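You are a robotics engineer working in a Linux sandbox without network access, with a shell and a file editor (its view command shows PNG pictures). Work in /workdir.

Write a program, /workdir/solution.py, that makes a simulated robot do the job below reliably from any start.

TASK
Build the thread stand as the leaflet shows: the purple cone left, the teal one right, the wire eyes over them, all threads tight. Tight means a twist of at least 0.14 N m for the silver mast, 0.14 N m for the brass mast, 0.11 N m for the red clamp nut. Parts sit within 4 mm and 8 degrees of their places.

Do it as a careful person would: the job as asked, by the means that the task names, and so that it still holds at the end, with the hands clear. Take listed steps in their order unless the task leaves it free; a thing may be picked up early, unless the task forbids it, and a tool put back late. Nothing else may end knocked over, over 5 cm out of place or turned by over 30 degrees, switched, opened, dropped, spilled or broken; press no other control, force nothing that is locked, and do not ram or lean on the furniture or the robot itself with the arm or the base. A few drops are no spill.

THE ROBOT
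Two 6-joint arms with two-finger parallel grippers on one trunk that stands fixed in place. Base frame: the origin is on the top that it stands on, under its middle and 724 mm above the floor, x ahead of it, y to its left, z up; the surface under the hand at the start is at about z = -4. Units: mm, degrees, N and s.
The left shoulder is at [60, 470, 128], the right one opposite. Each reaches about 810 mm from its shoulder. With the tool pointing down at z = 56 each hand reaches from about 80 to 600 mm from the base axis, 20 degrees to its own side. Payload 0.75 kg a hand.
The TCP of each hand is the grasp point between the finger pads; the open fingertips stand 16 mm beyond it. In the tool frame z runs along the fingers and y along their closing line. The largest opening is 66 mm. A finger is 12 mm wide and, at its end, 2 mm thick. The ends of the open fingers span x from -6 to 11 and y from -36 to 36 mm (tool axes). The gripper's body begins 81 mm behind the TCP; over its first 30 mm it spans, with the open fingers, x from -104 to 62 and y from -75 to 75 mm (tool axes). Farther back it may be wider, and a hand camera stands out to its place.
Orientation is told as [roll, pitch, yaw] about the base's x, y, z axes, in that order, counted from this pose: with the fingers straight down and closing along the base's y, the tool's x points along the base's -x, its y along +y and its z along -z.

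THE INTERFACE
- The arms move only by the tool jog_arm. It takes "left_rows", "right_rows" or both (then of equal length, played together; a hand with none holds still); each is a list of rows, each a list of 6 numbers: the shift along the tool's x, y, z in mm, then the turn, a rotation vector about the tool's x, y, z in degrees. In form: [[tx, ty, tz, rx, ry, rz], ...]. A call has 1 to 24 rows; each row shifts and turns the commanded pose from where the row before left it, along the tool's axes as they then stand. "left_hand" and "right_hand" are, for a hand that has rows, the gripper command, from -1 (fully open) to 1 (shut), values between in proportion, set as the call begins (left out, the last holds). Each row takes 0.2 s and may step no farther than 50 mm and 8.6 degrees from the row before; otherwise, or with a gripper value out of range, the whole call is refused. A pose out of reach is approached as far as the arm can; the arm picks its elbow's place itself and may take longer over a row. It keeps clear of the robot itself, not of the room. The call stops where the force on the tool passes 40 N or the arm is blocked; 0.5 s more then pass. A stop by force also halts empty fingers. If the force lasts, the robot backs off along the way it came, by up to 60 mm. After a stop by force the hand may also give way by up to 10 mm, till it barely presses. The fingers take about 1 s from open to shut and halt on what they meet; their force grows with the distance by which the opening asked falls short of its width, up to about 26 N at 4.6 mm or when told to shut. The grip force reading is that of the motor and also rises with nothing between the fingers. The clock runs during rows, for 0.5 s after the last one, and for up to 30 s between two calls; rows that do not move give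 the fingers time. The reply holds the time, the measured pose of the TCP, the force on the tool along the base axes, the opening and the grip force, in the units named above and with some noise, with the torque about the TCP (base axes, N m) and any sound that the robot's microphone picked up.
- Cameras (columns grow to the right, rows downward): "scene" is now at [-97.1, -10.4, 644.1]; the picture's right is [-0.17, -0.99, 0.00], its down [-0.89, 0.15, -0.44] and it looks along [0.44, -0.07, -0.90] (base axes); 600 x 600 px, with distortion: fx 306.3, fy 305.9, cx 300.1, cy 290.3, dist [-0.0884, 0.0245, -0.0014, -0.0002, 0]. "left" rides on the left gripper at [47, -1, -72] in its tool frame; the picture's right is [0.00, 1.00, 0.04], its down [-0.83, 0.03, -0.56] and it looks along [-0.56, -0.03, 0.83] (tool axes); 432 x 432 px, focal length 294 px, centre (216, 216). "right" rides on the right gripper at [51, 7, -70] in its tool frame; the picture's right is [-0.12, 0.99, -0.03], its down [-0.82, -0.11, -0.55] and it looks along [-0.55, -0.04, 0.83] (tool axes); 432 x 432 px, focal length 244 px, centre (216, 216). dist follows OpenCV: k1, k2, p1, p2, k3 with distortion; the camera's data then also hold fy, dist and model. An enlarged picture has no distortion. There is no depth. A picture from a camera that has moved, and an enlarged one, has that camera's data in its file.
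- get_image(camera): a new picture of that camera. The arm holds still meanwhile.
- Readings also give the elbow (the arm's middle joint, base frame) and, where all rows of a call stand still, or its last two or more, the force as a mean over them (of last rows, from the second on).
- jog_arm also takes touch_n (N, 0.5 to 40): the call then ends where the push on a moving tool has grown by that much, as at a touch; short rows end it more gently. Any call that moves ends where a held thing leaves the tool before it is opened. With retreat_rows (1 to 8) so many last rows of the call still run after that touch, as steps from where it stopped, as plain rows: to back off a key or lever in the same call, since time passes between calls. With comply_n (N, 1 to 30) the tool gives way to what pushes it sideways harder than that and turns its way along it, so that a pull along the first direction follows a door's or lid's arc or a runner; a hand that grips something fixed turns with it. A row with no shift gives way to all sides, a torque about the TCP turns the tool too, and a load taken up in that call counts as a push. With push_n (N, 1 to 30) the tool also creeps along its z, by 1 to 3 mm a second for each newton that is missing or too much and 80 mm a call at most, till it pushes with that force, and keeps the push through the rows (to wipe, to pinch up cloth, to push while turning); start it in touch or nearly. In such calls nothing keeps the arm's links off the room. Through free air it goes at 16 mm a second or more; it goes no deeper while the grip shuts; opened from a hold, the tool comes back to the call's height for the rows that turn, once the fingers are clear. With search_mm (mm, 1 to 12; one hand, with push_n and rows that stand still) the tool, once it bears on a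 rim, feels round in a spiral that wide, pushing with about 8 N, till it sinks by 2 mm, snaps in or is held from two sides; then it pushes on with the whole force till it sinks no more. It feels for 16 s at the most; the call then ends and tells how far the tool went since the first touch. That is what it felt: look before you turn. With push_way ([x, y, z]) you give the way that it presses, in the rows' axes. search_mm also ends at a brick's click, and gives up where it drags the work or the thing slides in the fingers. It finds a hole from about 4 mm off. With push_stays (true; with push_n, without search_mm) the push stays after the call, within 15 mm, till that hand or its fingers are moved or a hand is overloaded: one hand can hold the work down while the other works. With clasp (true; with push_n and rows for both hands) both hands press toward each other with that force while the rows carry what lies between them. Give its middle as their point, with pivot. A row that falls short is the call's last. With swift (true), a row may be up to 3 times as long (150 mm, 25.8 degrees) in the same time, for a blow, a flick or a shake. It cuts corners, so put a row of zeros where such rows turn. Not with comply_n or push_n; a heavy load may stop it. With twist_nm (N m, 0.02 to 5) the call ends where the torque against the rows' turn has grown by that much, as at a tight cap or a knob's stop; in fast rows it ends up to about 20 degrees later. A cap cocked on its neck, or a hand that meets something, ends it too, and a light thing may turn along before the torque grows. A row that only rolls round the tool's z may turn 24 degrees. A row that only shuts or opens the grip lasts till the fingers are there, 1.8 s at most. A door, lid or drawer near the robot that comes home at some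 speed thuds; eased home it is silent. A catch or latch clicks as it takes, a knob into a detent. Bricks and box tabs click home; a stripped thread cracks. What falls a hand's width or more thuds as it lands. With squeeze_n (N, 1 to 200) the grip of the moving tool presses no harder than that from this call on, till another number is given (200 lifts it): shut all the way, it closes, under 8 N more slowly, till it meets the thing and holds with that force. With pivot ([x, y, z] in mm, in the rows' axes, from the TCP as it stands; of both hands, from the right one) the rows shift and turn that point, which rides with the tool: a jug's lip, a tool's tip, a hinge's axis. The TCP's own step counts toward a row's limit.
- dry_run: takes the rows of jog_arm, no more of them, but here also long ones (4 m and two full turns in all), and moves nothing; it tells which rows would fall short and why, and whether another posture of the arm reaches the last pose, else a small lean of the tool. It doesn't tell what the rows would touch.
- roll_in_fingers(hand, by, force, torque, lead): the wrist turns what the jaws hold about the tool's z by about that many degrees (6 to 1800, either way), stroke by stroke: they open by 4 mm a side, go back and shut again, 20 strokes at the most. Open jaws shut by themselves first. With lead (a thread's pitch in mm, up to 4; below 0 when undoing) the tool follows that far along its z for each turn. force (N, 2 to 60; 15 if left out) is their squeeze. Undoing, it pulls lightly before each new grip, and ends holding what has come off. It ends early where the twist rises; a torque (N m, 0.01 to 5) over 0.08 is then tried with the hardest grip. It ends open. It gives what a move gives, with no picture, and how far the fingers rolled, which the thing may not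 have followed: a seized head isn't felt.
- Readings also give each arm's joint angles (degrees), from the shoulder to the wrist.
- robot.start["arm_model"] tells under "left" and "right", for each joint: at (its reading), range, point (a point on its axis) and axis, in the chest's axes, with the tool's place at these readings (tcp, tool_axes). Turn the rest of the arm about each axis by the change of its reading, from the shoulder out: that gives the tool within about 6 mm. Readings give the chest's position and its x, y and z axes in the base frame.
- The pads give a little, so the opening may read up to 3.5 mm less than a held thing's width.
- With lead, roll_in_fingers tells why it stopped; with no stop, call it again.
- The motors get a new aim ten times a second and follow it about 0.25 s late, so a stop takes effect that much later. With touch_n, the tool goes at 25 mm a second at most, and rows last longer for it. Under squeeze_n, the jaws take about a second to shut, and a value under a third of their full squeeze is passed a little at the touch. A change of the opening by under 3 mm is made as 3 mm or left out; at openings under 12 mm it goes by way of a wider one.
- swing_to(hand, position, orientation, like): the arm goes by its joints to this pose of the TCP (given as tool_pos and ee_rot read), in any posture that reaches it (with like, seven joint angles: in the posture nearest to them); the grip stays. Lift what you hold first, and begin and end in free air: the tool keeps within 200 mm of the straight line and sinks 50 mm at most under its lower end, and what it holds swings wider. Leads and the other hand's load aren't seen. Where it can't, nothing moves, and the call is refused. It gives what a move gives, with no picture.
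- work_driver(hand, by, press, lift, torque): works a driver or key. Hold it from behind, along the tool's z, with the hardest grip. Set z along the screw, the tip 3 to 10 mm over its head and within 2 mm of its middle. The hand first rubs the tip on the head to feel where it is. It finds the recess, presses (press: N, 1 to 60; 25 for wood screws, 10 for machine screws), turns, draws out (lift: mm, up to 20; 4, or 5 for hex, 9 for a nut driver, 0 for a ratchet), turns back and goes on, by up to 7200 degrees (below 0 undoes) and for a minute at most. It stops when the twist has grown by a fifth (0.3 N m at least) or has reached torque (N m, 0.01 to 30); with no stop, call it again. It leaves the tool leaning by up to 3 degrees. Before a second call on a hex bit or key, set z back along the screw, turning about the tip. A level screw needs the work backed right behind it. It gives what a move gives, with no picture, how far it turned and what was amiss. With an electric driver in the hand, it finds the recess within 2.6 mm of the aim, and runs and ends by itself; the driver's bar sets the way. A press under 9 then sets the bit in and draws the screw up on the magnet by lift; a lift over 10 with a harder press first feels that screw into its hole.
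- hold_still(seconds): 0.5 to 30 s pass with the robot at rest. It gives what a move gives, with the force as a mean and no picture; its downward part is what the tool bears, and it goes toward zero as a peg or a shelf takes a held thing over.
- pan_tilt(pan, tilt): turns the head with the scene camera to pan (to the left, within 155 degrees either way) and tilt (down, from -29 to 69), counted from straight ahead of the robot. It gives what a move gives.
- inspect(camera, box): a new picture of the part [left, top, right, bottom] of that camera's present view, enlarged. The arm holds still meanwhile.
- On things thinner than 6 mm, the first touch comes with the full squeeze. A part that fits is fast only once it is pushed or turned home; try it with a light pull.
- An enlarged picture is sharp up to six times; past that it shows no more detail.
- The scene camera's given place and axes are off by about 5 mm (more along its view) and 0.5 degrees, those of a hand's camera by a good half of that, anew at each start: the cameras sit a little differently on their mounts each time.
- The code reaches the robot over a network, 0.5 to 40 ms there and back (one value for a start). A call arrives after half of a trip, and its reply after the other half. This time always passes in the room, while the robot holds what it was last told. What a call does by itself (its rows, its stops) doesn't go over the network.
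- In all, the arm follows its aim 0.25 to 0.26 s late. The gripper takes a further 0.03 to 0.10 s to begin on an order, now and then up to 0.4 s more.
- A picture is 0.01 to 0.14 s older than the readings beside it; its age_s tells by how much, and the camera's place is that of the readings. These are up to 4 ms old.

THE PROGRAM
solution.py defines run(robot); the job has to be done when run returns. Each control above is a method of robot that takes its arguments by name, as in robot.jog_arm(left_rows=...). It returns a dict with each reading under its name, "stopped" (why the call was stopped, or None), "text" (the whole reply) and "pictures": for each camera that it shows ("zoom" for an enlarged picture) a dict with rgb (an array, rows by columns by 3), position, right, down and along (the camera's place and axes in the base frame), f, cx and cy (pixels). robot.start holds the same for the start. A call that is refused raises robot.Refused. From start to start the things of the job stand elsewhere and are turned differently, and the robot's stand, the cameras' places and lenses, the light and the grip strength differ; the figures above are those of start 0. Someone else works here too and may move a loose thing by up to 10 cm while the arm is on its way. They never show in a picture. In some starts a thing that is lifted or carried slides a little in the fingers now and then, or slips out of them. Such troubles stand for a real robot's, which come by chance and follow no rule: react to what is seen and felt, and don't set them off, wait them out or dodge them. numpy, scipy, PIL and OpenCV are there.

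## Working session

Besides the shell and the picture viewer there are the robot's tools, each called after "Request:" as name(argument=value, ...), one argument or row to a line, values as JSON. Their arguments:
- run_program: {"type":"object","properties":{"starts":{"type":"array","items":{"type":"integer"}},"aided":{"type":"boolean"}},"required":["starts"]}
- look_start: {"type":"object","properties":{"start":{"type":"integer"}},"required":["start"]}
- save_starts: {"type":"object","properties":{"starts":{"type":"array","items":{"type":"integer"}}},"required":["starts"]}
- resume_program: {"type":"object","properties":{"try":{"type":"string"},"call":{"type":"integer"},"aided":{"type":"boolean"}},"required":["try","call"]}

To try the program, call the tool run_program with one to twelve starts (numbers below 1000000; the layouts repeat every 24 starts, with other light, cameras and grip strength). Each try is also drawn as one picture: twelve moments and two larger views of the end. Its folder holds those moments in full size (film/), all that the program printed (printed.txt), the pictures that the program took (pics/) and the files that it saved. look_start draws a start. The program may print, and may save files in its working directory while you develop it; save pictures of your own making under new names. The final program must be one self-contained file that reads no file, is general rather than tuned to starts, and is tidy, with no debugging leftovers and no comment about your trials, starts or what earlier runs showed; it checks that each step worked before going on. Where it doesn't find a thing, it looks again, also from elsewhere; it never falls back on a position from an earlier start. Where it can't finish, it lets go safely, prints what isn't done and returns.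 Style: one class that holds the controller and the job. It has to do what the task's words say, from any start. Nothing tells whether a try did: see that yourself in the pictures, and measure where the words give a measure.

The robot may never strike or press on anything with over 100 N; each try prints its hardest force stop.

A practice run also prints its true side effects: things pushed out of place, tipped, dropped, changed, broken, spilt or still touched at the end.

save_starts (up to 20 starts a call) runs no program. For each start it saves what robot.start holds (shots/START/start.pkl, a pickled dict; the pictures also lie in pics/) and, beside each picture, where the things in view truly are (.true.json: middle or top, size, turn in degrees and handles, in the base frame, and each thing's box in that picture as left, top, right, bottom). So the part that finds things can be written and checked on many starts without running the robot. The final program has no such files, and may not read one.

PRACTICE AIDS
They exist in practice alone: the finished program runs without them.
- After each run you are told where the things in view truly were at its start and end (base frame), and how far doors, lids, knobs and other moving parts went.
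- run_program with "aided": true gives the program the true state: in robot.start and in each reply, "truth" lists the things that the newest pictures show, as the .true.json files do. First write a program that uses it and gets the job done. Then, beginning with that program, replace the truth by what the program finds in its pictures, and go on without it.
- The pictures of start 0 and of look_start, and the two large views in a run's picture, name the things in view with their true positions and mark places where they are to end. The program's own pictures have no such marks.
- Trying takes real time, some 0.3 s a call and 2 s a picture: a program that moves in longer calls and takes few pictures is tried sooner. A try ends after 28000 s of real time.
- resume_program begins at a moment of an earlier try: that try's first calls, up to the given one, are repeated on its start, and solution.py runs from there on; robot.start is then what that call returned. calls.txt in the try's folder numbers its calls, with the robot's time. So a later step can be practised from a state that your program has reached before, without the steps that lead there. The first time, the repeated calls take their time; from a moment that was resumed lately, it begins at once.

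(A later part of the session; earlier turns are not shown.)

```bash
cd /workdir && cat dev/src/a_head.py
```

```text
"""Builds the thread stand: masts, spindles, saucers, cones, guide bar and clamp nut.

Every part has an outline model. One Kalman filter matches the models to the edges in the
pictures of all three cameras, and so learns the places of the parts together with the errors
of the arms and the cameras. The world frame is the top of the parts board. Its unit is the
millimetre of the models; the robot is scaled to it, since the kit's true size is not known.
"""
import re
from functools import cache
from itertools import product
from types import SimpleNamespace as Bag

import cv2
import numpy as np
from scipy.linalg import block_diag
from scipy.sparse.csgraph import dijkstra
from scipy.spatial import cKDTree
from scipy.spatial.distance import cdist
from scipy.spatial.transform import Rotation

DEG = np.pi / 180
SAME = np.eye(4)


# ---------------------------------------------------------------- rigid motions

def pose(position=(0, 0, 0), axes=np.eye(3)):
    position, axes = np.asarray(position, float), np.asarray(axes, float)
    out = np.zeros(np.broadcast_shapes(position.shape[:-1], axes.shape[:-2]) + (4, 4))
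    out[..., :3, :3], out[..., :3, 3], out[..., 3, 3] = axes, position, 1
    return out


def shift(x=0, y=0, z=0):
    return pose([x, y, z])


def spin(axis, angle):
    """Turn about the x, y or z axis; the angle may be an array."""
    i, j = {"x": (1, 2), "y": (2, 0), "z": (0, 1)}[axis]
    out = np.tile(SAME, np.shape(angle) + (1, 1))
    out[..., i, i] = out[..., j, j] = np.cos(angle)
    out[..., j, i], out[..., i, j] = np.sin(angle), -np.sin(angle)
    return out


def motion(step):
    """Pose from a shift and a rotation vector."""
    step = np.asarray(step, float)
    return pose(step[..., :3], Rotation.from_rotvec(step[..., 3:]).as_matrix())


def step_of(place):
    return np.r_[place[:3, 3], Rotation.from_matrix(place[:3, :3]).as_rotvec()]


def rows_through(tools):
    """The rows of a jog from the first of some tool poses through the others."""
    return np.array([step_of(step) for step in inv(tools[:-1]) @ tools[1:]]) / spread(1, 1)


def between(start, end, count):
    """Poses on the straight way from one pose to another, without the first."""
    return start @ motion(np.arange(1, count + 1)[:, None] / count * step_of(inv(start) @ end))


def inv(place):
    return np.linalg.inv(place)


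def turned(place, vectors):
    return np.asarray(vectors, float) @ np.swapaxes(place[..., :3, :3], -1, -2)


def carry(place, points):
    origin = place[..., :3, 3] if np.ndim(points) == 1 else place[..., None, :3, 3]
    return turned(place, points) + origin


def scaled(place, factor):
    return pose(place[..., :3, 3] * factor, place[..., :3, :3])


def adjoint(place):
    """Maps a small step in the axes of a pose to a twist about the world's origin."""
    axes = place[:3, :3]
    return np.block([[axes, np.cross(place[:3, 3], axes.T).T], [np.zeros((3, 3)), axes]])


def length(vectors):
    return np.sqrt(np.einsum("...i,...i", vectors, vectors))


def unit(vectors):
    return vectors / (length(vectors)[..., None] + 1e-12)


def grid(*ranges):
    return np.stack(np.meshgrid(*ranges, indexing="ij"), -1).reshape(-1, len(ranges)).astype(float)


def ranked(entries):
    return sorted(entries, key=lambda entry: -entry.score)


def spread(mm, degrees):
    return np.r_[np.ones(3) * mm, np.ones(3) * degrees * DEG]


def lean(place):
    """Angle between a pose's z axis and the vertical, in degrees."""
    return np.arccos(np.clip(place[..., 2, 2], -1, 1)) / DEG


def alike(places, other, degrees):
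    """Tells which poses are turned by less than so much from another one."""
    return (places * other)[..., :3, :3].sum((-1, -2)) > 1 + 2 * np.cos(degrees * DEG)


def heading(place):
    """A pose's turn about the vertical."""
    return np.arctan2(place[1, 0] - place[0, 1], place[0, 0] + place[1, 1])


DOWN = spin("y", np.pi)


# ---------------------------------------------------------------- solids

def lathe(profile, at=SAME):
    """Solid of revolution; the profile runs anticlockwise in (radius, height)."""
    corners = np.array(profile, float)
    way = unit(np.diff(corners, axis=0))
    return Bag(round=True, at=at, corners=corners, normals=way[:, ::-1] * [1, -1])


def prism(polygon, low, high, at=SAME):
    """Upright solid over a convex, anticlockwise polygon."""
    corners = np.array(polygon, float)
    way = unit(np.roll(corners, -1, 0) - corners)
    return Bag(round=False, at=at, corners=corners, normals=way[:, ::-1] * [1, -1],
               low=low, high=high)


def block(half_x, half_y, low, high, at=SAME):
    return prism(np.array([(-1, -1), (1, -1), (1, 1), (-1, 1)]) * [half_x, half_y], low, high, at)


def rounded(corners):
    """Polygon from corners given as (x, y, radius)."""
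    points, out = np.array(corners, float)[:, :2], []
    for i, (_, _, radius) in enumerate(corners):
        into = unit(points[i] - points[i - 1])
        bend = np.arccos(into @ unit(points[(i + 1) % len(points)] - points[i]))
        centre = points[i] + radius * (into[::-1] * [-1, 1] - into * np.tan(bend / 2))
        angles = np.arctan2(-into[0], into[1]) + np.linspace(0, bend, 5)
        out.extend(centre + radius * np.c_[np.cos(angles), np.sin(angles)])
    return out


def ring(radius, height, gap):
    angles = np.linspace(0, 2 * np.pi, max(int(2 * np.pi * radius / gap), 4), endpoint=False)
    cos, sin = np.cos(angles), np.sin(angles)
    return np.c_[radius * cos, radius * sin, 0 * cos + height], np.c_[-sin, cos, 0 * cos]


def line(start, end, gap):
    start, way = np.asarray(start, float), np.subtract(end, start)
    count = int(length(way) / gap + 0.7)
    return start + (np.arange(count)[:, None] + 0.5) / max(count, 1) * way, \
        np.tile(unit(way), (count, 1))


def edges(solid, eye, gap):
    """Points and tangents on those rims and silhouettes of a solid that face an eye."""
    corners, normals, found = solid.corners, solid.normals, [np.zeros((2, 0, 3))]
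    if solid.round:
        for i, (radius, height) in enumerate(corners[1:-1]):
            points, ways = ring(radius, height, gap)
            sight = np.c_[points[:, :2] @ eye[:2] / radius - radius, eye[2] - points[:, 2]]
            facing = (sight @ normals[i:i + 2].T).max(1) > 0
            found.append((points[facing], ways[facing]))
        for low, high, (out, up) in zip(corners, corners[1:], normals):
            if out > 0.05:
                cos = (low[0] - up / out * (eye[2] - low[1])) / (length(eye[:2]) + 1e-9)
                for side in (1, -1) if abs(cos) < 1 else ():
                    angle = np.arctan2(eye[1], eye[0]) + side * np.arccos(cos)
                    plane = np.array([[np.cos(angle), np.sin(angle), 0], [0, 0, 1]])
                    found.append(line(low @ plane, high @ plane, gap))
    else:
        facing = ((eye[:2] - corners) * normals).sum(1) > 0
        for i, (one, two) in enumerate(zip(corners, np.roll(corners, -1, 0))):
            for height, open_to in ((solid.low, eye[2] < solid.low),
                                    (solid.high, eye[2] > solid.high)):
                if facing[i] or open_to:
                    found.append(line([*one, height], [*two, height], gap))
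            if facing[i] != facing[i - 1] or facing[i] and normals[i] @ normals[i - 1] < 0.5:
                found.append(line([*one, solid.low], [*one, solid.high], gap))
    return tuple(np.vstack(column) for column in zip(*found))


def outline_of(solids, eye, gap):
    """The edges of several solids, in their common frame."""
    found = [edges(solid, carry(inv(solid.at), eye), gap) for solid in solids]
    return (np.vstack([carry(solid.at, points) for solid, (points, _) in zip(solids, found)]),
            np.vstack([turned(solid.at, ways) for solid, (_, ways) in zip(solids, found)]))


def hides(solid, points, eye):
    """Tells for which of the points the solid stands in the line of sight."""
    points, eye = carry(inv(solid.at), points), carry(inv(solid.at), eye)
    far, way = length(eye - points)[:, None], unit(eye - points)
    corners, normals, near = solid.corners, solid.normals, 1.5
    with np.errstate(all="ignore"):
        if not solid.round:
            faces = np.vstack([np.c_[normals, np.zeros(len(normals))], [0, 0, 1], [0, 0, -1]])
            levels = np.r_[(normals * corners).sum(1), solid.high, -solid.low] - 0.1
            rate = way @ faces.T
            hit = (levels - points @ faces.T) / rate
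            return np.where(rate < 0, hit, near).max(1).clip(near) < \
                np.minimum(np.where(rate >= 0, hit, far), far).min(1)
        out, up = normals.T
        level = (normals * corners[:-1]).sum(1) - up * points[:, 2:]
        rate = -up * way[:, 2:]
        a = out ** 2 * (way[:, :2] ** 2).sum(1)[:, None] - rate ** 2
        b = out ** 2 * (way[:, :2] * points[:, :2]).sum(1)[:, None] - level * rate
        c = out ** 2 * (points[:, :2] ** 2).sum(1)[:, None] - level ** 2
        hit = (np.sqrt(b * b - a * c + 1e-9) * [[[1]], [[-1]]] - b) / a
        spot = points[:, None] + hit[..., None] * way[:, None]
        spot = np.stack([np.hypot(spot[..., 0], spot[..., 1]), spot[..., 2]], -1) - corners[:-1]
        sides = np.diff(corners, axis=0)
        share = (spot * sides).sum(-1) / (sides ** 2).sum(1)
        return ((hit > near) & (hit < far) & (abs(share - 0.5) <= 0.5)
                & (abs((spot * normals).sum(-1)) < 0.01)).any((0, 2))


def behind_balls(balls, points, eye):
    """Tells for which of the points one of the balls stands in the line of sight."""
    way, centres = unit(points - eye), balls[:, :3] - eye
    along = way @ centres.T
    nearest = np.clip(along, 0, length(points - eye)[:, None])
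    return (length(centres) ** 2 + nearest * (nearest - 2 * along) < balls[:, 3] ** 2).any(1)


def skin(solids, gap):
    """Points all over the surface of some solids."""
    cloud = []
    for solid in solids:
        corners = solid.corners
        if solid.round:
            rims = np.vstack([corners] + [line(a, b, gap)[0] for a, b in zip(corners, corners[1:])])
            points = np.vstack([ring(radius, height, gap)[0] for radius, height in rims])
        else:
            rim = np.vstack([corners] + [line(a, b, gap)[0]
                                         for a, b in zip(corners, np.roll(corners, -1, 0))])
            top = grid(*map(np.arange, rim.min(0), rim.max(0), (gap, gap)))
            top = top[(((top[:, None] - corners) * solid.normals).sum(2) < 0).all(1)]
            points = np.vstack([np.c_[top, np.full(len(top), solid.high)]]
                               + [np.c_[rim, np.full(len(rim), height)]
                                  for height in np.r_[solid.low:solid.high:gap, solid.high]])
        cloud.append(carry(solid.at, points))
    return np.vstack(cloud)


# ---------------------------------------------------------------- the kit

TABLE = -11.3
BOARD = (133.0, 313.3)
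LEAFLET_FACING = np.array([-0.81, 0, 0.59])  # it leans back from the board's far edge
FOOT_PLACE = shift(45.4)
PLATE, STUD_X, STUD_TOP = 13.7, 35.6, 28.0
BOSS_X, BOSS_Y, BOSS_TOP = -26.2, 57.2, 33.8
SILVER_TOP, BRASS_TOP, BAR_TOP = 101.9, 94.3, 11.6


def mast(shoulder, top):
    return [lathe([(0, 0), (11.7, 0), (11.7, 19.9), (7.5, 19.9), (7.5, shoulder),
                   (2.8, shoulder), (2.8, top), (0, top)])]


SHAPES = {
    "board": [block(*BOARD, TABLE, -1), block(129.9, 310.2, -1.1, 0)]
    + [block(14.9, 14.9, 0, 18.7, shift(-86, y)) for y in (171.5, -171.5)]
    + [lathe([(0, 0), (3.3, 0), (3.3, 9.4), (0, 9.4)], shift(85.3, y)) for y in (152.4, -152.4)],
    "foot": [prism(rounded([(-64.2, -99.7, 18), (11.4, -99.7, 27), (63.9, -28.4, 15),
                            (63.9, 28.4, 15), (11.4, 99.7, 27), (-64.2, 99.7, 18)]), 0, PLATE),
             lathe([(2.9, PLATE), (2.9, STUD_TOP), (0, STUD_TOP)], shift(STUD_X))]
    + [lathe([(0, PLATE), (13.1, PLATE), (13.1, BOSS_TOP), (7.4, BOSS_TOP), (5.8, BOSS_TOP - 1.6),
              (5.8, PLATE)], shift(BOSS_X, y)) for y in (BOSS_Y, -BOSS_Y)],
    "silver": mast(SILVER_TOP, 115.7),
    "brass": mast(BRASS_TOP, 117.7),
    "spindle": [lathe([(0, 0), (3.9, 0), (5.7, 1.8), (5.7, 117.1), (3.9, 118.9), (0, 118.9)])],
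    "saucer": [lathe([(6.3, 2), (6.3, 0), (24, 0), (27.8, 3), (28, 13.3), (26.4, 13.3), (26, 3.8),
                      (6.3, 3.8), (6.3, 2)])],
    "cone": [lathe([(6.5, 12), (11.3, 0), (22.8, 0), (22.2, 10.3), (24.2, 12.4), (17.4, 87.6),
                    (10.1, 91.7), (10.1, 101), (6.5, 101), (6.5, 12)])],
    "bar": [block(11.3, 74.1, 0, BAR_TOP), lathe([(4, BAR_TOP), (3.4, BAR_TOP), (3.4, 0)])]
    + [lathe([(0.9, 11.3), (0.9, 52.5)], shift(0, y, 6) @ spin("y", -90 * DEG))
       for y in (BOSS_Y, -BOSS_Y)]
    + [lathe([(6.4, -0.5), (7.3, 0), (5.5, 0), (6.4, -0.5)], shift(-59.1, y, 6))
       for y in (BOSS_Y, -BOSS_Y)],
    "nut": [lathe([(0, 0), (12.7, 0), (12.7, 12.8), (11.9, 16.1), (10, 18), (0, 18)])],
}

# Where the fingers take a part, its width there, and how far beyond the TCP that spot lies.
GRIPS = {name: Bag(height=height, width=width, depth=depth) for name, height, width, depth in (
    ("silver", 64, 15, 0), ("brass", 60, 15, 0), ("collar", 11, 23.4, 8), ("spindle", 90, 11.4, 0),
    ("saucer", 8, 56, 10.5), ("cone", 68, 38.5, 5), ("bar", 6.5, 22.6, 11.5),
    ("nut", 7.5, 25.4, 11), ("flutes", 10, 25.4, 11))}

# What each part sits on and where. Then, as heights over that place, where it starts to go on,
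# where the hand lets it go and where its thread catches; its pitch; how well it has to be aimed.
SEATS = {name: Bag(on=on, at=np.array(at), entry=entry, release=release, thread=thread,
                   pitch=pitch, aim=aim) for name, on, at, entry, release, thread, pitch, aim in (
    ("silver", "foot", (STUD_X, 0, PLATE + 2.4), 11.9, 2.1, 3.6, 1.25, 0.8),
    ("brass", "silver", (0, 0, SILVER_TOP + 1.2), 12.6, 2.1, 3.6, 1.25, 0.8),
    ("spindle", "foot", (BOSS_X, BOSS_Y, 15.4), 18.4, -1.5, 0, 0, 1),
    ("saucer", "spindle", (0, 0, 18.6), 100.3, 0.8, 0, 0, 1),
    ("cone", "spindle", (0, 0, 22.6), 96.3, 0, 0, 0, 1.5),
    ("bar", "brass", (0, 0, BRASS_TOP), 23.4, 0, 0, 0, 0.7),
    ("nut", "brass", (0, 0, BRASS_TOP + BAR_TOP), 11.8, 3, 6.4, 1, 0.7))}
NOTCH = 7.5  # degrees between the grips of a stroke

# How a thread is tightened: where the fingers hold it, at which tilts and how hard. It is tight
# once its flutes force the fingers so far apart, or the wrist reads that twist. The nut gets
# less than the masts, so that it does not turn them, and the bar with them.
MAST_FINISH = Bag(spot=GRIPS["collar"], tilts=(28, 38), squeeze=200, apart=1.1, twist=0.42)
NUT_FINISH = Bag(spot=GRIPS["flutes"], tilts=(0, 10, 20, 30, 40), squeeze=16, apart=0.5, twist=0.33)

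# Hue and its tolerance, then the ranges of saturation and of brightness against white.
COLOURS = {"purple": (280, 45, 0.15, 1, 0.1, 2), "teal": (180, 28, 0.3, 1, 0.1, 2),
           "red": (358, 20, 0.4, 1, 0.2, 2), "yellow": (42, 20, 0.5, 1, 0.15, 2),
           "wood": (30, 22, 0.2, 0.62, 0.3, 2), "black": (0, 180, 0, 0.4, 0, 0.42),
           "grey": (0, 180, 0, 0.3, 0.3, 2)}


def attitudes(kind, fallen):
    """The ways in which a part usually rests, or the other ways."""
    usual, other, count = {
        "bar": ([0], [180], 90), "saucer": ([0, 20], [180, 160], 8), "nut": ([0, 30, 90], [180], 12),
        "cone": ([0], [95], 48), "spindle": ([0], [90], 90)}.get(kind, ([0], [93], 90))
    return [spin("z", yaw) @ spin("y", tilt * DEG) for tilt in (other if fallen else usual)
            for yaw in np.arange(count if tilt % 180 or kind == "bar" else 1) * 2 * np.pi / count]


# ---------------------------------------------------------------- the arms

UPPER_ARM, FOREARM, HAND = 305.9, 300.0, 199.7
LIMITS = np.array([(-170, 170), (-88, 77), (14, 163), (-165, 165), (12, 123), (-170, 170)]) * DEG
NEAR_ENOUGH = np.array([0.04, 0.06, 0.06, 0.12, 0.12, 0.3]) * DEG
OPEN = 66.0
PLAY = spread(0.7, 0.15)  # what the calibration leaves of the tool's error
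PUSH = spread(1.5, 1) * (1, 1, 0, 0, 0, 1)  # how a thing may be pushed along the board
SLIP = spread(1, 1) * (1.5, 0.3, 1.5, 0.8, 3, 0.8)  # how a part may shift in the fingers
ARM_BALLS = {link: np.array([(0, 0, z, radius) for z in np.linspace(0, end, count)])
             for link, end, count, radius in ((1, 260, 5, 60), (2, 300, 8, 42))}
FIXED_BALLS = np.array(
    [(60, y, z, radius) for y in (470, -470) for z, radius in ((10, 105), (128, 70))]
    + [(0, 0, 0, 55)] + [(-z / 6, 0, z, 32) for z in range(30, 640, 30)])


def links(joints):
    """Frames of the six joints (the last is the tool's), from the shoulder."""
    yaw, lift, elbow, roll, wrist, twist = np.moveaxis(joints, -1, 0)
    frames = [spin("z", yaw)]
    for reach, axis, angle in ((0, "y", lift), (UPPER_ARM, "y", elbow), (FOREARM, "z", roll),
                               (0, "y", wrist), (HAND, "z", twist)):
        frames.append(frames[-1] @ shift(z=reach) @ spin(axis, angle))
    return frames


def joint_axes(frames):
    return np.stack([frame[..., :3, k] for frame, k in zip(frames, (2, 1, 1, 2, 1, 2))], -2)


def joints_for(tool):
    """Elbow-up joint angles for tool poses given from the shoulder."""
    x, y, z = np.moveaxis(tool[..., :3, 3] - HAND * tool[..., :3, 2], -1, 0)
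    cos = (x * x + y * y + z * z - UPPER_ARM ** 2 - FOREARM ** 2) / (2 * UPPER_ARM * FOREARM)
    yaw, elbow = np.arctan2(y, x), np.arccos(np.clip(cos, -1, 1))
    lift = np.arctan2(np.hypot(x, y), z) \
        - np.arctan2(FOREARM * np.sin(elbow), UPPER_ARM + FOREARM * np.cos(elbow))
    rest = spin("y", -lift - elbow) @ spin("z", -yaw) @ tool
    return np.stack([yaw, lift, elbow, np.arctan2(rest[..., 1, 2], rest[..., 0, 2]),
                     np.arccos(np.clip(rest[..., 2, 2], -1, 1)),
                     np.arctan2(rest[..., 2, 1], -rest[..., 2, 0])], -1)


def longest_run(flags):
    """Indices of the longest unbroken run of true flags on a ring."""
    twice = np.r_[flags, flags]
    runs = [run[twice[run]] for run in np.split(np.arange(len(twice)), np.flatnonzero(~twice))]
    return max(runs, key=len)[:len(flags)] % len(flags)


def shortest_way(distances, free):
    """The shortest way from node 0 to node 1 over legs that prove free, if there is one."""
    while (onward := dijkstra(distances, indices=1, return_predecessors=True)[1])[0] >= 0:
        way = [0]
        while way[-1] != 1 and free(way[-1], onward[way[-1]]):
            way.append(onward[way[-1]])
        if way[-1] == 1:
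            return way
        distances[way[-1], onward[way[-1]]] = distances[onward[way[-1]], way[-1]] = np.inf
    return None


def slack(joints):
    """How far the joints are from their nearest limit, in degrees."""
    return np.minimum(joints - LIMITS[:, 0], LIMITS[:, 1] - joints).min(-1) / DEG


def grips(spot, tilt, headings):
    """Tool poses round a part's axis that lean from it by some degrees, in the part's frame."""
    height = spot.height + np.copysign(3 * np.sin(tilt * DEG), np.cos(tilt * DEG))
    return shift(z=height) @ spin("z", np.asarray(headings) * DEG) @ spin("y", -tilt * DEG) \
        @ DOWN @ shift(z=-spot.depth)


def gape(spot):
    """The opening with which the fingers pass over a part."""
    return min(spot.width + 18, OPEN)


def weight_on(joints):
    """Rough torque of the arm's own weight on each joint, in N m."""
    frames = links(joints)
    spots, axes = np.stack([frame[..., :3, 3] for frame in frames], -2), joint_axes(frames)
    torque = 0
    for link, newtons, along in ((1, 8, 200), (2, 7.5, 180), (4, 7, 90)):
        lever = carry(frames[link], [0, 0, along])[..., None, :] - spots
        torque = torque + (np.cross(lever, [0, 0, -newtons]) * axes).sum(-1) * (np.arange(6) <= link)
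    return torque / 1000


def sag(joints):
    """How far the joints hang from their aim."""
    return weight_on(joints) * np.array([0, 0.19, 0.17, 0.4, 0.4, 0]) * DEG


def stiction(joints):
    """How far the aim has to lead before the joints follow."""
    return (np.array([0.27, 0.25, 0.25, 0.18, 0.16, 0.2]) + 0.065 * abs(weight_on(joints))) * DEG


def hand_balls(opening):
    """The fingers, the gripper and its cameras as balls (x, y, z, radius) in the tool frame."""
    balls = [(0, y, -98, 21) for y in np.linspace(-60, 60, 7)]
    balls += [(0, 0, -135, 36), (0, 0, -170, 36), (52, 0, -82, 17), (32, 0, -100, 17),
              (-45, 0, -135, 20), (-85, 0, -140, 35)]
    for z in (13, 8, 2, -5, -14, -25, -38, -54, -70):
        radius, half = np.clip(1 + 0.18 * (16 - z), 3, 14), min(6 + 0.28 * (16 - z), 24)
        across = np.linspace(radius / 2 - half, half - radius / 2, int(1.4 * half / radius) + 1)
        balls += [(x, side * (opening / 2 + radius - 1.5), z, radius)
                  for x in across for side in (1, -1)]
    return np.array(balls)


# ---------------------------------------------------------------- pictures

SURE, LIKELY = 0.62, 0.45  # shares of a part's outline that lie on edges


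def camera_pose(picture):
    axes = np.c_[picture["right"], picture["down"], picture["along"]]
    return pose(picture["position"], Rotation.from_matrix(axes).as_matrix())


def coloured(rgb, colour):
    """Mask of the pixels that have a colour; the picture's brightest areas count as white."""
    image = cv2.GaussianBlur(rgb.astype(np.float32), (0, 0), 1)
    light = image.mean(2)
    white = np.median(image[light >= np.percentile(light, 85)], 0)
    hue, saturation, value = cv2.split(cv2.cvtColor(image / white, cv2.COLOR_RGB2HSV))
    middle, tolerance, dullest, richest, darkest, brightest = COLOURS[colour]
    return ((abs((hue - middle + 180) % 360 - 180) <= tolerance) & (saturation >= dullest)
            & (saturation <= richest) & (value >= darkest) & (value <= brightest)).astype(np.float32)


def gradients(image):
    """Colour gradients; differences of hue count more than those of light."""
    image = np.log(cv2.GaussianBlur(image.astype(np.float32), (0, 0), 0.8) + 40)
    image = 2.5 * image - 1.5 * image.mean(2, keepdims=True)
    return cv2.Sobel(image, -1, 1, 0) / 4, cv2.Sobel(image, -1, 0, 1) / 4


def edge_field(view, shrink):
    """Edge directions of the shrunk picture as complex numbers of the doubled angle."""
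    if shrink not in view.fields:
        dx, dy = gradients(cv2.resize(view.rgb, None, fx=1 / shrink, fy=1 / shrink,
                                      interpolation=cv2.INTER_AREA))
        slope = dx + 1j * dy
        view.fields[shrink] = (slope ** 2).sum(2) / ((abs(slope) ** 2).sum(2) + 0.005)
    return view.fields[shrink]


def pixels(view, points):
    """Pixels of points that are given in the camera's frame."""
    density = view.focal / np.maximum(points[..., 2], 1)
    return np.stack([view.centre[k] + density * points[..., k] for k in (0, 1)], -1)


def pixel_normals(points, ways):
    return unit(np.cross(points, ways)[..., :2])


def values_at(image, spots):
    """The image's values at some pixels; zero outside it."""
    x, y = np.moveaxis(np.rint(spots).astype(np.int32), -1, 0)
    inside = (x >= 0) & (y >= 0) & (x < image.shape[1]) & (y < image.shape[0])
    return image.ravel()[(y * image.shape[1] + x) * inside] * inside


def edge_score(view, points, ways, grain):
    """How well the points of many outlines (camera frame) agree with the edges within a grain."""
    shrink = max(1, round(grain * view.focal / max(np.median(points[:, 0, 2]), 40)))
    normals = pixel_normals(points if ways.ndim == 3 else points.mean(0), ways)
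    field = values_at(edge_field(view, shrink), (pixels(view, points) + 0.5) / shrink - 0.5)
    return (field * (normals[..., 0] - 1j * normals[..., 1]) ** 2).real


def balanced(scores):
    """One score for each outline, high only where all its stretches agree."""
    return np.mean([piece.mean(1).clip(0) ** 0.5 for piece in np.array_split(scores, 8, 1)], 0)


def edges_near(view, spots, normals, reach):
    """Offsets and strengths of the four best edges along each normal."""
    steps = np.arange(-reach - 1, reach + 2)
    where = (spots[:, None] + steps[:, None] * normals[:, None]).astype(np.float32)
    dx, dy, light = (cv2.remap(image, where, None, cv2.INTER_LINEAR)
                     for image in (*view.slopes, view.light))
    nx, ny = normals.T[..., None, None]
    across, along = length(dx * nx + dy * ny), length(dy * nx - dx * ny)
    strength = np.clip((across - 0.025) / 0.08, 0, 1) * np.clip(2 - 4 * along / (across + 1e-6), 0, 1)
    before, here, after = ((across * light)[:, k:k + len(steps) - 2] for k in range(3))
    peak = (here > before) & (here >= after)
    offsets = steps[1:-1] + peak * 0.5 * (before - after) / np.minimum(before - 2 * here + after, -1e-6)
    strength = strength[:, 1:-1] * peak
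    best = np.argsort(-strength, 1)[:, :4]
    return np.take_along_axis(offsets, best, 1), np.take_along_axis(strength, best, 1)


def measure(outline, reach):
    """Filter rows of a projected outline, with the edges within so many millimetres of it."""
    view, local = outline.view, outline.local
    density, normals = view.focal / local[:, 2], pixel_normals(local, outline.along)
    span = int(np.clip(reach * np.median(density), 2, 40) + 1)
    offsets, strengths = edges_near(view, pixels(view, local), normals, span)
    pull = np.c_[normals, -(normals * local[:, :2]).sum(1) / local[:, 2]] * density[:, None]
    weight = min(1, (6 + outline.thing.radius / 8) / len(local))
    return (np.c_[pull, np.cross(local, pull)] @ outline.slopes, offsets, strengths,
            reach * density / 2, np.hypot(0.5, 0.3 * density), np.full(len(local), weight))
```

```bash
cd /workdir && cat dev/src/b_filter.py dev/src/c_vision.py
```

```text
class ThreadStandBuilder:
    """The controller and the job."""

    def __init__(self, robot):
        self.robot, self.unknowns, self.cov = robot, [], np.zeros((0, 0))
        self.scale = self.unknown(np.ones(1), [0.03])
        self.base = self.unknown(SAME, np.zeros(6))
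        self.head = self.new_camera("scene", None, spread(6, 0.6))
        self.arms = [self.new_arm("left", 1), self.new_arm("right", -1)]
        self.things = []
        self.board = self.new_thing("parts board", "board")
        self.foot = self.new_thing("foot", "foot")
        self.parts = [self.new_thing(*entry) for entry in (
            ("silver mast", "silver", "grey"), ("brass mast", "brass", "yellow"),
            ("spindle", "spindle", "wood"), ("spindle", "spindle", "wood"),
            ("saucer", "saucer", "black"), ("saucer", "saucer", "black"),
            ("purple cone", "cone", "purple", 1), ("teal cone", "cone", "teal", -1),
            ("guide bar", "bar", "black"), ("clamp nut", "nut", "red"))]

    def new_camera(self, name, holder, sigma):
        picture = self.robot.start["pictures"][name]
        link = inv(holder.reading if holder else SAME) @ camera_pose(picture)
        return Bag(name=name, holder=holder, link=link, own=self.unknown(SAME, sigma),
                   size=len(picture["rgb"]), focal=picture["f"],
                   centre=np.array([picture["cx"], picture["cy"]]),
                   bulge=picture.get("dist", (0, 0))[:2])

    def new_arm(self, name, side):
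        arm = Bag(name=name, side=side, shoulder=shift(60, side * 470, 127.8), lead=np.zeros(6),
                  root=self.unknown(SAME, spread(7, 0.4)), play=self.unknown(SAME, PLAY),
                  offsets=self.unknown(np.zeros(6), np.array([1, 1, 1, 2.5, 2.5, 2.5]) * DEG),
                  flex=self.unknown(np.zeros(6), np.array([0, 0.15, 0.25, 0.5, 0.5, 0]) * DEG))
        arm.rest = joints_for(shift(170, -side * 70, 122) @ spin("z", -side * 82 * DEG)
                              @ spin("y", -30 * DEG) @ DOWN)
        self.read(arm, self.robot.start)
        arm.camera = self.new_camera(name, arm, spread(3, 0.3))
        return arm

    def new_thing(self, name, kind, colour=None, side=0):
        cloud = skin(SHAPES[kind], 7 if kind == "board" else 4)
        middle = (cloud.min(0) + cloud.max(0)) / 2
        self.things.append(Bag(
            name=name, kind=kind, colour=colour, side=side, solids=SHAPES[kind], cloud=cloud,
            middle=middle, radius=length(cloud - middle).max(), own=self.unknown(SAME, np.zeros(6)),
            holder=None, known=False, tight=False, tried=[]))
        return self.things[-1]

    def read(self, arm, reply):
        axes = Rotation.from_euler("xyz", reply[arm.name + "_ee_rot"], degrees=True).as_matrix()
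        arm.reading = pose(reply[arm.name + "_tool_pos"], axes) @ DOWN
        arm.joints = joints_for(inv(arm.shoulder) @ arm.reading)
        arm.opening = reply[arm.name + "_grip_width"]
        arm.twist = -arm.reading[:3, 2] @ reply[arm.name + "_ft_torque"]

    # ------------------------------------------------------------ the filter

    def unknown(self, value, sigma):
        """Adds a pose or a vector to the filter's state."""
        start, self.cov = len(self.cov), block_diag(self.cov, np.diag(np.square(sigma)))
        self.unknowns.append(Bag(value=value, span=slice(start, len(self.cov))))
        return self.unknowns[-1]

    def nudge(self, step):
        for item in self.unknowns:
            part = step[item.span]
            item.value = item.value @ motion(part) if item.value.ndim == 2 else item.value + part

    def doubt(self, item, sigma, about=SAME, keep=1.0):
        """Adds uncertainty to a pose, along the axes of a frame that is given from that pose."""
        noise = adjoint(about) * sigma
        self.cov[item.span] *= keep
        self.cov[:, item.span] *= keep
        self.cov[item.span, item.span] += noise @ noise.T

    def cov_root(self):
        return np.linalg.cholesky(self.cov + 1e-10 * np.eye(len(self.cov)))

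    def belief(self):
        return [item.value for item in self.unknowns], self.cov.copy()

    def believe(self, belief):
        for item, value in zip(self.unknowns, belief[0]):
            item.value = value
        self.cov = belief[1].copy()

    def suppose(self, thing, place, sigma, holder=None, about=None):
        """Starts a thing's estimate afresh: loose, or riding in a hand or on the foot."""
        thing.known, thing.holder = True, holder
        thing.own.value = inv(self.place(holder) if holder else SAME) @ place
        about = pose(place[:3, 3]) if about is None else about
        self.doubt(thing.own, sigma, inv(place) @ about, keep=0)

    def extend(self, frame, link, item):
        """Goes on from a frame along a piece of the robot and through an uncertain pose."""
        place, slopes = frame[0], frame[1].copy()
        slopes[:3, self.scale.span.start] += turned(place, link[:3, 3])
        place = place @ scaled(link, self.scale.value) @ item.value
        slopes[:, item.span] = adjoint(place)
        return place, slopes

    def frame(self, item):
        """The world pose of a tool, camera or thing, and its twists by each state variable."""
        world = SAME, np.zeros((6, len(self.cov)))
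        base = self.extend(world, SAME, self.base)
        if hasattr(item, "solids"):
            return self.extend(self.frame(item.holder) if item.holder else world, SAME, item.own)
        if hasattr(item, "focal"):
            return self.extend(self.frame(item.holder) if item.holder else base, item.link, item.own)
        root, slopes = self.extend(base, item.shoulder, item.root)
        torque = weight_on(item.joints)
        bones = np.array(links(item.joints + item.offsets.value + item.flex.value * torque))
        placed = root @ scaled(bones, self.scale.value)
        axes = joint_axes(placed)
        slopes[:, item.offsets.span] = np.c_[np.cross(placed[:, :3, 3], axes), axes].T
        slopes[:, item.flex.span] = slopes[:, item.offsets.span] * torque
        return self.extend((root, slopes), bones[-1], item.play)

    def place(self, item):
        return self.frame(item)[0]

    def middle(self, thing):
        return carry(self.place(thing), thing.middle)

    def cloud(self, thing):
        return carry(self.place(thing), thing.cloud)

    def root(self, arm):
        return self.base.value @ scaled(arm.shoulder, self.scale.value) @ arm.root.value

    def joints_at(self, arm, tool):
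        """The joint readings at which the tool truly is at the given world poses."""
        joints = joints_for(scaled(inv(self.root(arm)) @ tool @ inv(arm.play.value),
                                   1 / self.scale.value))
        return joints - arm.offsets.value - arm.flex.value * weight_on(joints - arm.offsets.value)

    def bones(self, arm, joints):
        """World frames of the joints at the given readings; the last is the tool's."""
        joints = joints + arm.offsets.value + arm.flex.value * weight_on(joints)
        frames = self.root(arm) @ scaled(np.array(links(joints)), self.scale.value)
        frames[-1] = frames[-1] @ arm.play.value
        return frames

    def body(self, arm, joints, hand):
        """The arm and the given balls of its hand as balls in the world."""
        frames = self.bones(arm, joints)
        pieces = [(frames[link], balls * self.scale.value)
                  for link, balls in (*ARM_BALLS.items(), (5, hand))]
        centres = np.concatenate([carry(frame, balls[:, :3]) for frame, balls in pieces], -2)
        radii = np.concatenate([balls[:, 3:] for _, balls in pieces])
        return np.concatenate([centres, radii + 0 * centres[..., :1]], -1)

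    # ------------------------------------------------------------ seeing

    def view(self, camera, centre=None, radius=0):
        """A camera's whole picture, or one enlarged around a ball in the world."""
        if centre is None:
            picture = self.robot.get_image(camera=camera.name)["pictures"][camera.name]
        else:
            local = carry(inv(self.place(camera)), centre)
            depth = max(local[2], 1)
            ray = np.clip(local[:2] / depth, -1.3, 1.3)
            ray *= 1 + np.dot(camera.bulge, (ray @ ray) ** np.array([1, 2]))
            half = np.clip(radius * camera.focal / depth, camera.size / 12, camera.size / 2 - 2)
            middle = np.clip(camera.centre + camera.focal * ray, half, camera.size - half)
            box = np.r_[middle - half, middle + half].round(1).tolist()
            picture = self.robot.inspect(camera=camera.name, box=box)["pictures"]["zoom"]
        if arm := camera.holder:
            arm.reading = camera_pose(picture) @ inv(camera.link)
            arm.joints = joints_for(inv(arm.shoulder) @ arm.reading)
        else:
            camera.link = camera_pose(picture)
        rgb = np.ascontiguousarray(picture["rgb"], np.uint8)
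        return Bag(camera=camera, rgb=rgb, focal=picture["f"], fields={}, slopes=gradients(rgb),
                   centre=np.array([picture["cx"], picture["cy"]]) - 0.5,
                   light=cv2.GaussianBlur(rgb.mean(2, dtype=np.float32), (0, 0), 0.8) + 40)

    def visible(self, view, points):
        """Tells which world points are in a picture and hidden by no thing and no arm."""
        camera = self.place(view.camera)
        eye, local = camera[:3, 3], carry(inv(camera), points)
        seen = (local[:, 2] > 20) & (abs(pixels(view, local) / len(view.rgb) - 0.5) < 0.485).all(1)
        for arm in self.arms:
            balls = self.body(arm, arm.joints, hand_balls(arm.opening))
            ahead = carry(inv(camera), balls[:, :3])[:, 2] > balls[:, 3]
            seen[seen] = ~behind_balls(balls[ahead], points[seen], eye)
        for thing in self.things:
            if thing.known:
                back = inv(self.place(thing))
                inside, from_eye = carry(back, points), carry(back, eye)
                near = seen & behind_balls(np.r_[thing.middle, thing.radius][None], inside, from_eye)
                for solid in thing.solids if near.any() else ():
                    seen[near] &= ~hides(solid, inside[near], from_eye)
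        return seen

    def outlines(self, views, things, gap=5):
        """What each picture should show of each thing, as points some pixels apart."""
        found = []
        for view in views:
            eye, drawn = self.place(view.camera)[:3, 3], []
            for thing in things:
                place = self.place(thing)
                from_eye = carry(inv(place), eye)
                apart = max(gap * length(from_eye - thing.middle) / view.focal, thing.radius / 50, 1)
                points, ways = outline_of(thing.solids, from_eye, apart)
                drawn.append((points, ways, carry(place, points)))
            seen = np.split(self.visible(view, np.vstack([entry[2] for entry in drawn])),
                            np.cumsum([len(entry[0]) for entry in drawn]))
            found += [Bag(view=view, thing=thing, points=points[keep], ways=ways[keep])
                      for thing, (points, ways, _), keep in zip(things, drawn, seen) if keep.sum() > 5]
        return found

    def project(self, outlines):
        """Brings outlines into their cameras' frames, with their twists by the state."""
        for outline in outlines:
            camera, camera_slopes = self.frame(outline.view.camera)
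            place, slopes = self.frame(outline.thing)
            outline.local = carry(inv(camera) @ place, outline.points)
            outline.along = turned(inv(camera) @ place, outline.ways)
            outline.slopes = adjoint(inv(camera)) @ (slopes - camera_slopes)

    def search(self, views, things):
        """Moves the estimate to where the outlines match best, by sampling its uncertainty."""
        outlines, root = self.outlines(views, things), self.cov_root()
        self.project(outlines)
        for outline in outlines:
            stride = 1 + len(outline.local) // (30 + int(outline.thing.radius / 3))
            outline.local, outline.along = outline.local[::stride], outline.along[::stride]
            twists = (outline.slopes @ root).T[:, None]
            outline.moves = twists[..., :3] + np.cross(twists[..., 3:], outline.local)
            outline.turns = np.cross(twists[..., 3:], outline.along)
        if not outlines:
            return
        moves = np.hstack([outline.moves.reshape(len(root), -1) for outline in outlines])
        sizes, axes = np.linalg.eigh(moves @ moves.T / moves.shape[1])
        sizes, axes = sizes[-9:], axes[:, -9:]
        mean, cov, random = np.zeros(9), np.eye(9), np.random.default_rng(0)
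        for _ in range(12):
            blur = np.sqrt(sizes @ np.diag(cov))
            if blur < 0.7:
                break
            tries = random.multivariate_normal(mean, 1.5 * cov, 1500)
            score, steps = -0.5 * (tries ** 2).sum(1), tries @ axes.T
            for outline in outlines:
                score += edge_score(outline.view, outline.local + np.tensordot(steps, outline.moves, 1),
                                    outline.along + np.tensordot(steps, outline.turns, 1),
                                    np.clip(blur / 2.5, 0.8, 8)).sum(1)
            best = tries[np.argsort(-score)[:25]]
            mean, cov = best[:12].mean(0), 0.85 * np.cov(best.T) + 0.15 * cov
        self.nudge(root @ axes @ mean)

    def fit(self, views, things, reaches=(4, 2.5, 1.5)):
        """Updates the filter with the edges found near the outlines, and rates each match."""
        outlines, root = self.outlines(views, things), self.cov_root()
        total, information = np.zeros(len(root)), np.eye(len(root))
        for reach in reaches if outlines else ():
            self.project(outlines)
            rows, offsets, strengths, wide, fine, weights = (
                np.concatenate(column) for column in zip(*(measure(item, reach) for item in outlines)))
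            rows, step = rows @ root, np.zeros(len(root))
            for share in (1, 0.75, 0.5, 0.25, 0, 0):
                sigma = fine * np.maximum(wide / fine, 1) ** share
                odds = strengths * np.exp(-0.5 * ((offsets.T - rows @ step) / sigma).T ** 2)
                trust = odds.sum(1) / (odds.sum(1) + 0.15)
                wanted = (odds * offsets).sum(1) / (odds.sum(1) + 1e-12)
                weighted = rows.T * (weights * trust / sigma ** 2)
                information = np.eye(len(root)) + weighted @ rows
                step = np.linalg.solve(information, weighted @ wanted - total)
            total += step
            self.nudge(root @ step)
        self.cov = root @ np.linalg.solve(information, root.T)
        self.rate(outlines, things)

    def rate(self, outlines, things):
        """Notes for each thing how many outline points show, and which share of them on edges."""
        self.project(outlines)
        for thing in things:
            hits = [[]]
            for outline in outlines:
                if outline.thing is thing:
                    _, offsets, strengths, _, fine, _ = measure(outline, 1)
                    hits.append((np.minimum(2 * strengths, 1) * (abs(offsets.T) < 1.8 * fine).T).max(1))
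            hits = np.concatenate(hits)
            thing.shown, thing.match = len(hits), hits.sum() / max(len(hits), 1)

    def look(self, things, centre, radius, cameras, wide=()):
        """Updates the filter from enlarged pictures of a place, and from some whole pictures."""
        views = [self.view(camera) for camera in wide]
        views += [self.view(camera, centre, radius) for camera in cameras]
        self.search(views, things)
        self.fit(views, things)
        return views

    def track(self, views, thing, sigma, about=SAME):
        """Follows a thing that has shifted by some multiple of sigma, if that fits better."""
        for factor in (3, 7):
            before, match = self.belief(), thing.match
            self.doubt(thing.own, factor * sigma, about)
            self.search(views, [thing])
            self.fit(views, [thing])
            if thing.match < max(match + 0.04, LIKELY):
                self.believe(before)
                thing.match = match
            if thing.match > SURE:
                break

    # ------------------------------------------------------------ finding

    def scan(self, view, solids, spots, most=60):
        """The spot and the heading at which some level solids fit a picture's edges best."""
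        camera, found = self.place(view.camera), []
        points, ways = outline_of(solids, camera[:3, 3] - spots.mean(0), 25 if len(spots) > 1 else 5)
        for yaw in np.arange(-most, most, 2) * DEG:
            places = pose(spots) @ spin("z", yaw)
            seen = inv(camera) @ places
            scores = edge_score(view, carry(seen, points), turned(seen, ways), 6).sum(1)
            found.append(Bag(score=scores.max(), place=places[scores.argmax()]))
        return ranked(found)[0].place

    def find_board(self):
        """Seeks the board, which fixes the world frame, and the foot; tells whether both show."""
        both, self.base.value = [self.board, self.foot], SAME
        view = self.view(self.head, (240, 0, 0), 560)
        plates = [self.board.solids[0], prism(self.foot.solids[0].corners, 0, PLATE, FOOT_PLACE)]
        spots = grid(range(100, 450, 8), range(-240, 240, 8), [7])
        self.base.value = inv(self.scan(view, plates, spots))
        self.doubt(self.base, spread(8, 2) * (1, 1, 1, 0.1, 0.1, 1), keep=0)
        self.suppose(self.board, SAME, np.zeros(6))
        self.suppose(self.foot, FOOT_PLACE, PUSH)
        self.search([view], both)
        self.fit([view], both, (12, 8, 4))
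        self.fit([self.view(self.head, (0, y, 0), 170) for y in (0, 190, -190)], both)
        if self.foot.match < 0.3:
            view = self.view(self.head, FOOT_PLACE[:3, 3], 250)
            spots = grid(range(-70, 160, 5), range(-120, 120, 5), [0])
            self.suppose(self.foot, self.scan(view, self.foot.solids, spots), 3 * PUSH)
            self.fit([view], [self.foot], (8, 4, 2))
        return min(self.board.match, self.foot.match) >= 0.3

    def ground(self, points):
        """Height of the table, the board or the foot's plate under some points."""
        plate, on_foot = self.foot.solids[0], carry(inv(self.place(self.foot)), points)
        inside = (on_foot[..., :2] @ plate.normals.T < (plate.normals * plate.corners).sum(1)).all(-1)
        return np.where(inside, PLATE, np.where((abs(points[..., :2]) < BOARD).all(-1), 0, TABLE))

    def sightings(self, view, thing, turns):
        """Scored poses at which a picture shows a part's colour and outline, at rest."""
        camera, mask, found = self.place(view.camera), coloured(view.rgb, thing.colour), []
        spots = grid(np.arange(-290, 250, 2.5), np.arange(-560, 560, 2.5), [0])
        spots[:, 2] = self.ground(spots)
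        heights = [-turned(turn, thing.cloud - thing.middle)[:, 2].min() for turn in turns]
        local = carry(inv(camera), spots + [0, 0, heights[0]])
        wide = int((80 if thing.kind == "bar" else 16) * view.focal / np.median(length(local))) + 1
        spots = spots[values_at(cv2.blur(mask, (wide, wide)), pixels(view, local)) > 0.15]
        body = skin(thing.solids[:1], 4)
        body = 0.8 * body[::len(body) // 20] + 0.2 * body.mean(0) - thing.middle
        cells = np.floor(spots[:, :2] / 80) @ [1, 100]
        for cell, (turn, height) in product(np.unique(cells), zip(turns, heights)):
            middles = spots[cells == cell] + [0, 0, height]
            local, facing = carry(inv(camera), middles)[:, None], inv(camera) @ turn
            tint = values_at(mask, pixels(view, local + turned(facing, body))).mean(1)
            keep = tint > (0.25 if thing.radius < 40 else 0.5)
            if keep.any():
                eye = turned(inv(turn), camera[:3, 3] - middles[keep].mean(0)) + thing.middle
                points, ways = outline_of(thing.solids, eye, 5)
                shown = ~hides(thing.solids[0], points, eye)
                scores = edge_score(view, local[keep] + turned(facing, points[shown] - thing.middle),
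                                    turned(facing, ways[shown]), 1.7)
                scores = balanced(scores) * np.minimum(tint[keep], 0.7) ** 0.5
                found += [Bag(score=scores[i], view=view, middle=middles[keep][i], turn=turn)
                          for i in np.argsort(-scores)[:10]]
        return found

    def examine(self, view, thing, guess):
        """Fits a guessed pose to a picture, and slides it along the line of sight till it rests."""
        self.suppose(thing, guess, spread(3, 5), about=pose(carry(guess, thing.middle)))
        self.fit([view], [thing], (5, 3, 2))
        place, sight = self.place(thing), self.middle(thing) - self.place(view.camera)[:3, 3]
        upright = lean(place) < 8
        if upright:
            place = pose(self.middle(thing)) @ spin("z", heading(place)) @ pose(-thing.middle)
        places = pose(np.arange(25, -25, -0.5)[:, None] * sight / min(sight[2], -30)) @ place
        clouds = carry(places, thing.cloud)
        resting = places[abs((clouds[..., 2] - self.ground(clouds)).min(1)).argmin()]
        self.suppose(thing, resting, np.r_[3, 3, 1, np.array([2, 2, 4]) * DEG] * (1 if upright else 2))
        self.fit([view], [thing])

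    def guesses(self, thing, views, fallen, vacant):
        """The three poses, clear of the other parts, at which some pictures show a part best."""
        before, turns, picks = self.belief(), attitudes(thing.kind, fallen), []
        for guess in ranked(sum((self.sightings(view, thing, turns) for view in views), [])):
            guess.place = pose(guess.middle) @ guess.turn @ pose(-thing.middle)
            if len(picks) < 16 and all(length(guess.middle - pick.middle) > 12
                                       or lean(inv(guess.turn) @ pick.turn) > 18 for pick in picks):
                if vacant(guess.place):
                    picks.append(guess)
        for pick in picks:
            self.examine(pick.view, thing, pick.place)
            pick.score, pick.place = thing.match * min(thing.shown / 30, 1), self.place(thing)
            self.believe(before)
        return ranked(picks)[:3]

    def find(self, thing, views, least=LIKELY):
        """Seeks a loose part where it last was, then in some pictures; tells whether it shows."""
        others = cKDTree(np.vstack([self.cloud(other) for other in self.parts
                                    if other.known and other is not thing] + [(0, 0, 1e4)]))

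        def vacant(place):
            return np.median(others.query(carry(place, thing.cloud[::9]))[0]) > 5

        last = [Bag(score=1, place=self.place(thing), view=views[0])] if thing.known else []
        before, best = self.belief(), Bag(score=least, belief=None)
        for fallen in (None, False, True):
            for pick in last if fallen is None else self.guesses(thing, views, fallen, vacant):
                if pick.score > best.score - 0.15:
                    middle = carry(pick.place, thing.middle)
                    close = self.view(pick.view.camera, middle, thing.radius + 25)
                    self.examine(close, thing, pick.place)
                    if thing.shown > 30 and thing.match > best.score and vacant(self.place(thing)):
                        best = Bag(score=thing.match, belief=self.belief())
                    self.believe(before)
            if best.score > SURE:
                break
        thing.known, thing.holder = best.belief is not None, None
        self.believe(best.belief or before)
        return thing.known

    def overview(self, camera):
        """Enlarged pictures that cover as much of the table as a camera sees."""
        centres = grid((-110, 90), (360, 120, -120, -360), [30])
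        if camera.holder:
            centres = centres[np.argsort(-unit(carry(inv(self.place(camera)), centres))[:, 2])[:4]]
        return [self.view(camera, centre, 185) for centre in centres]
```

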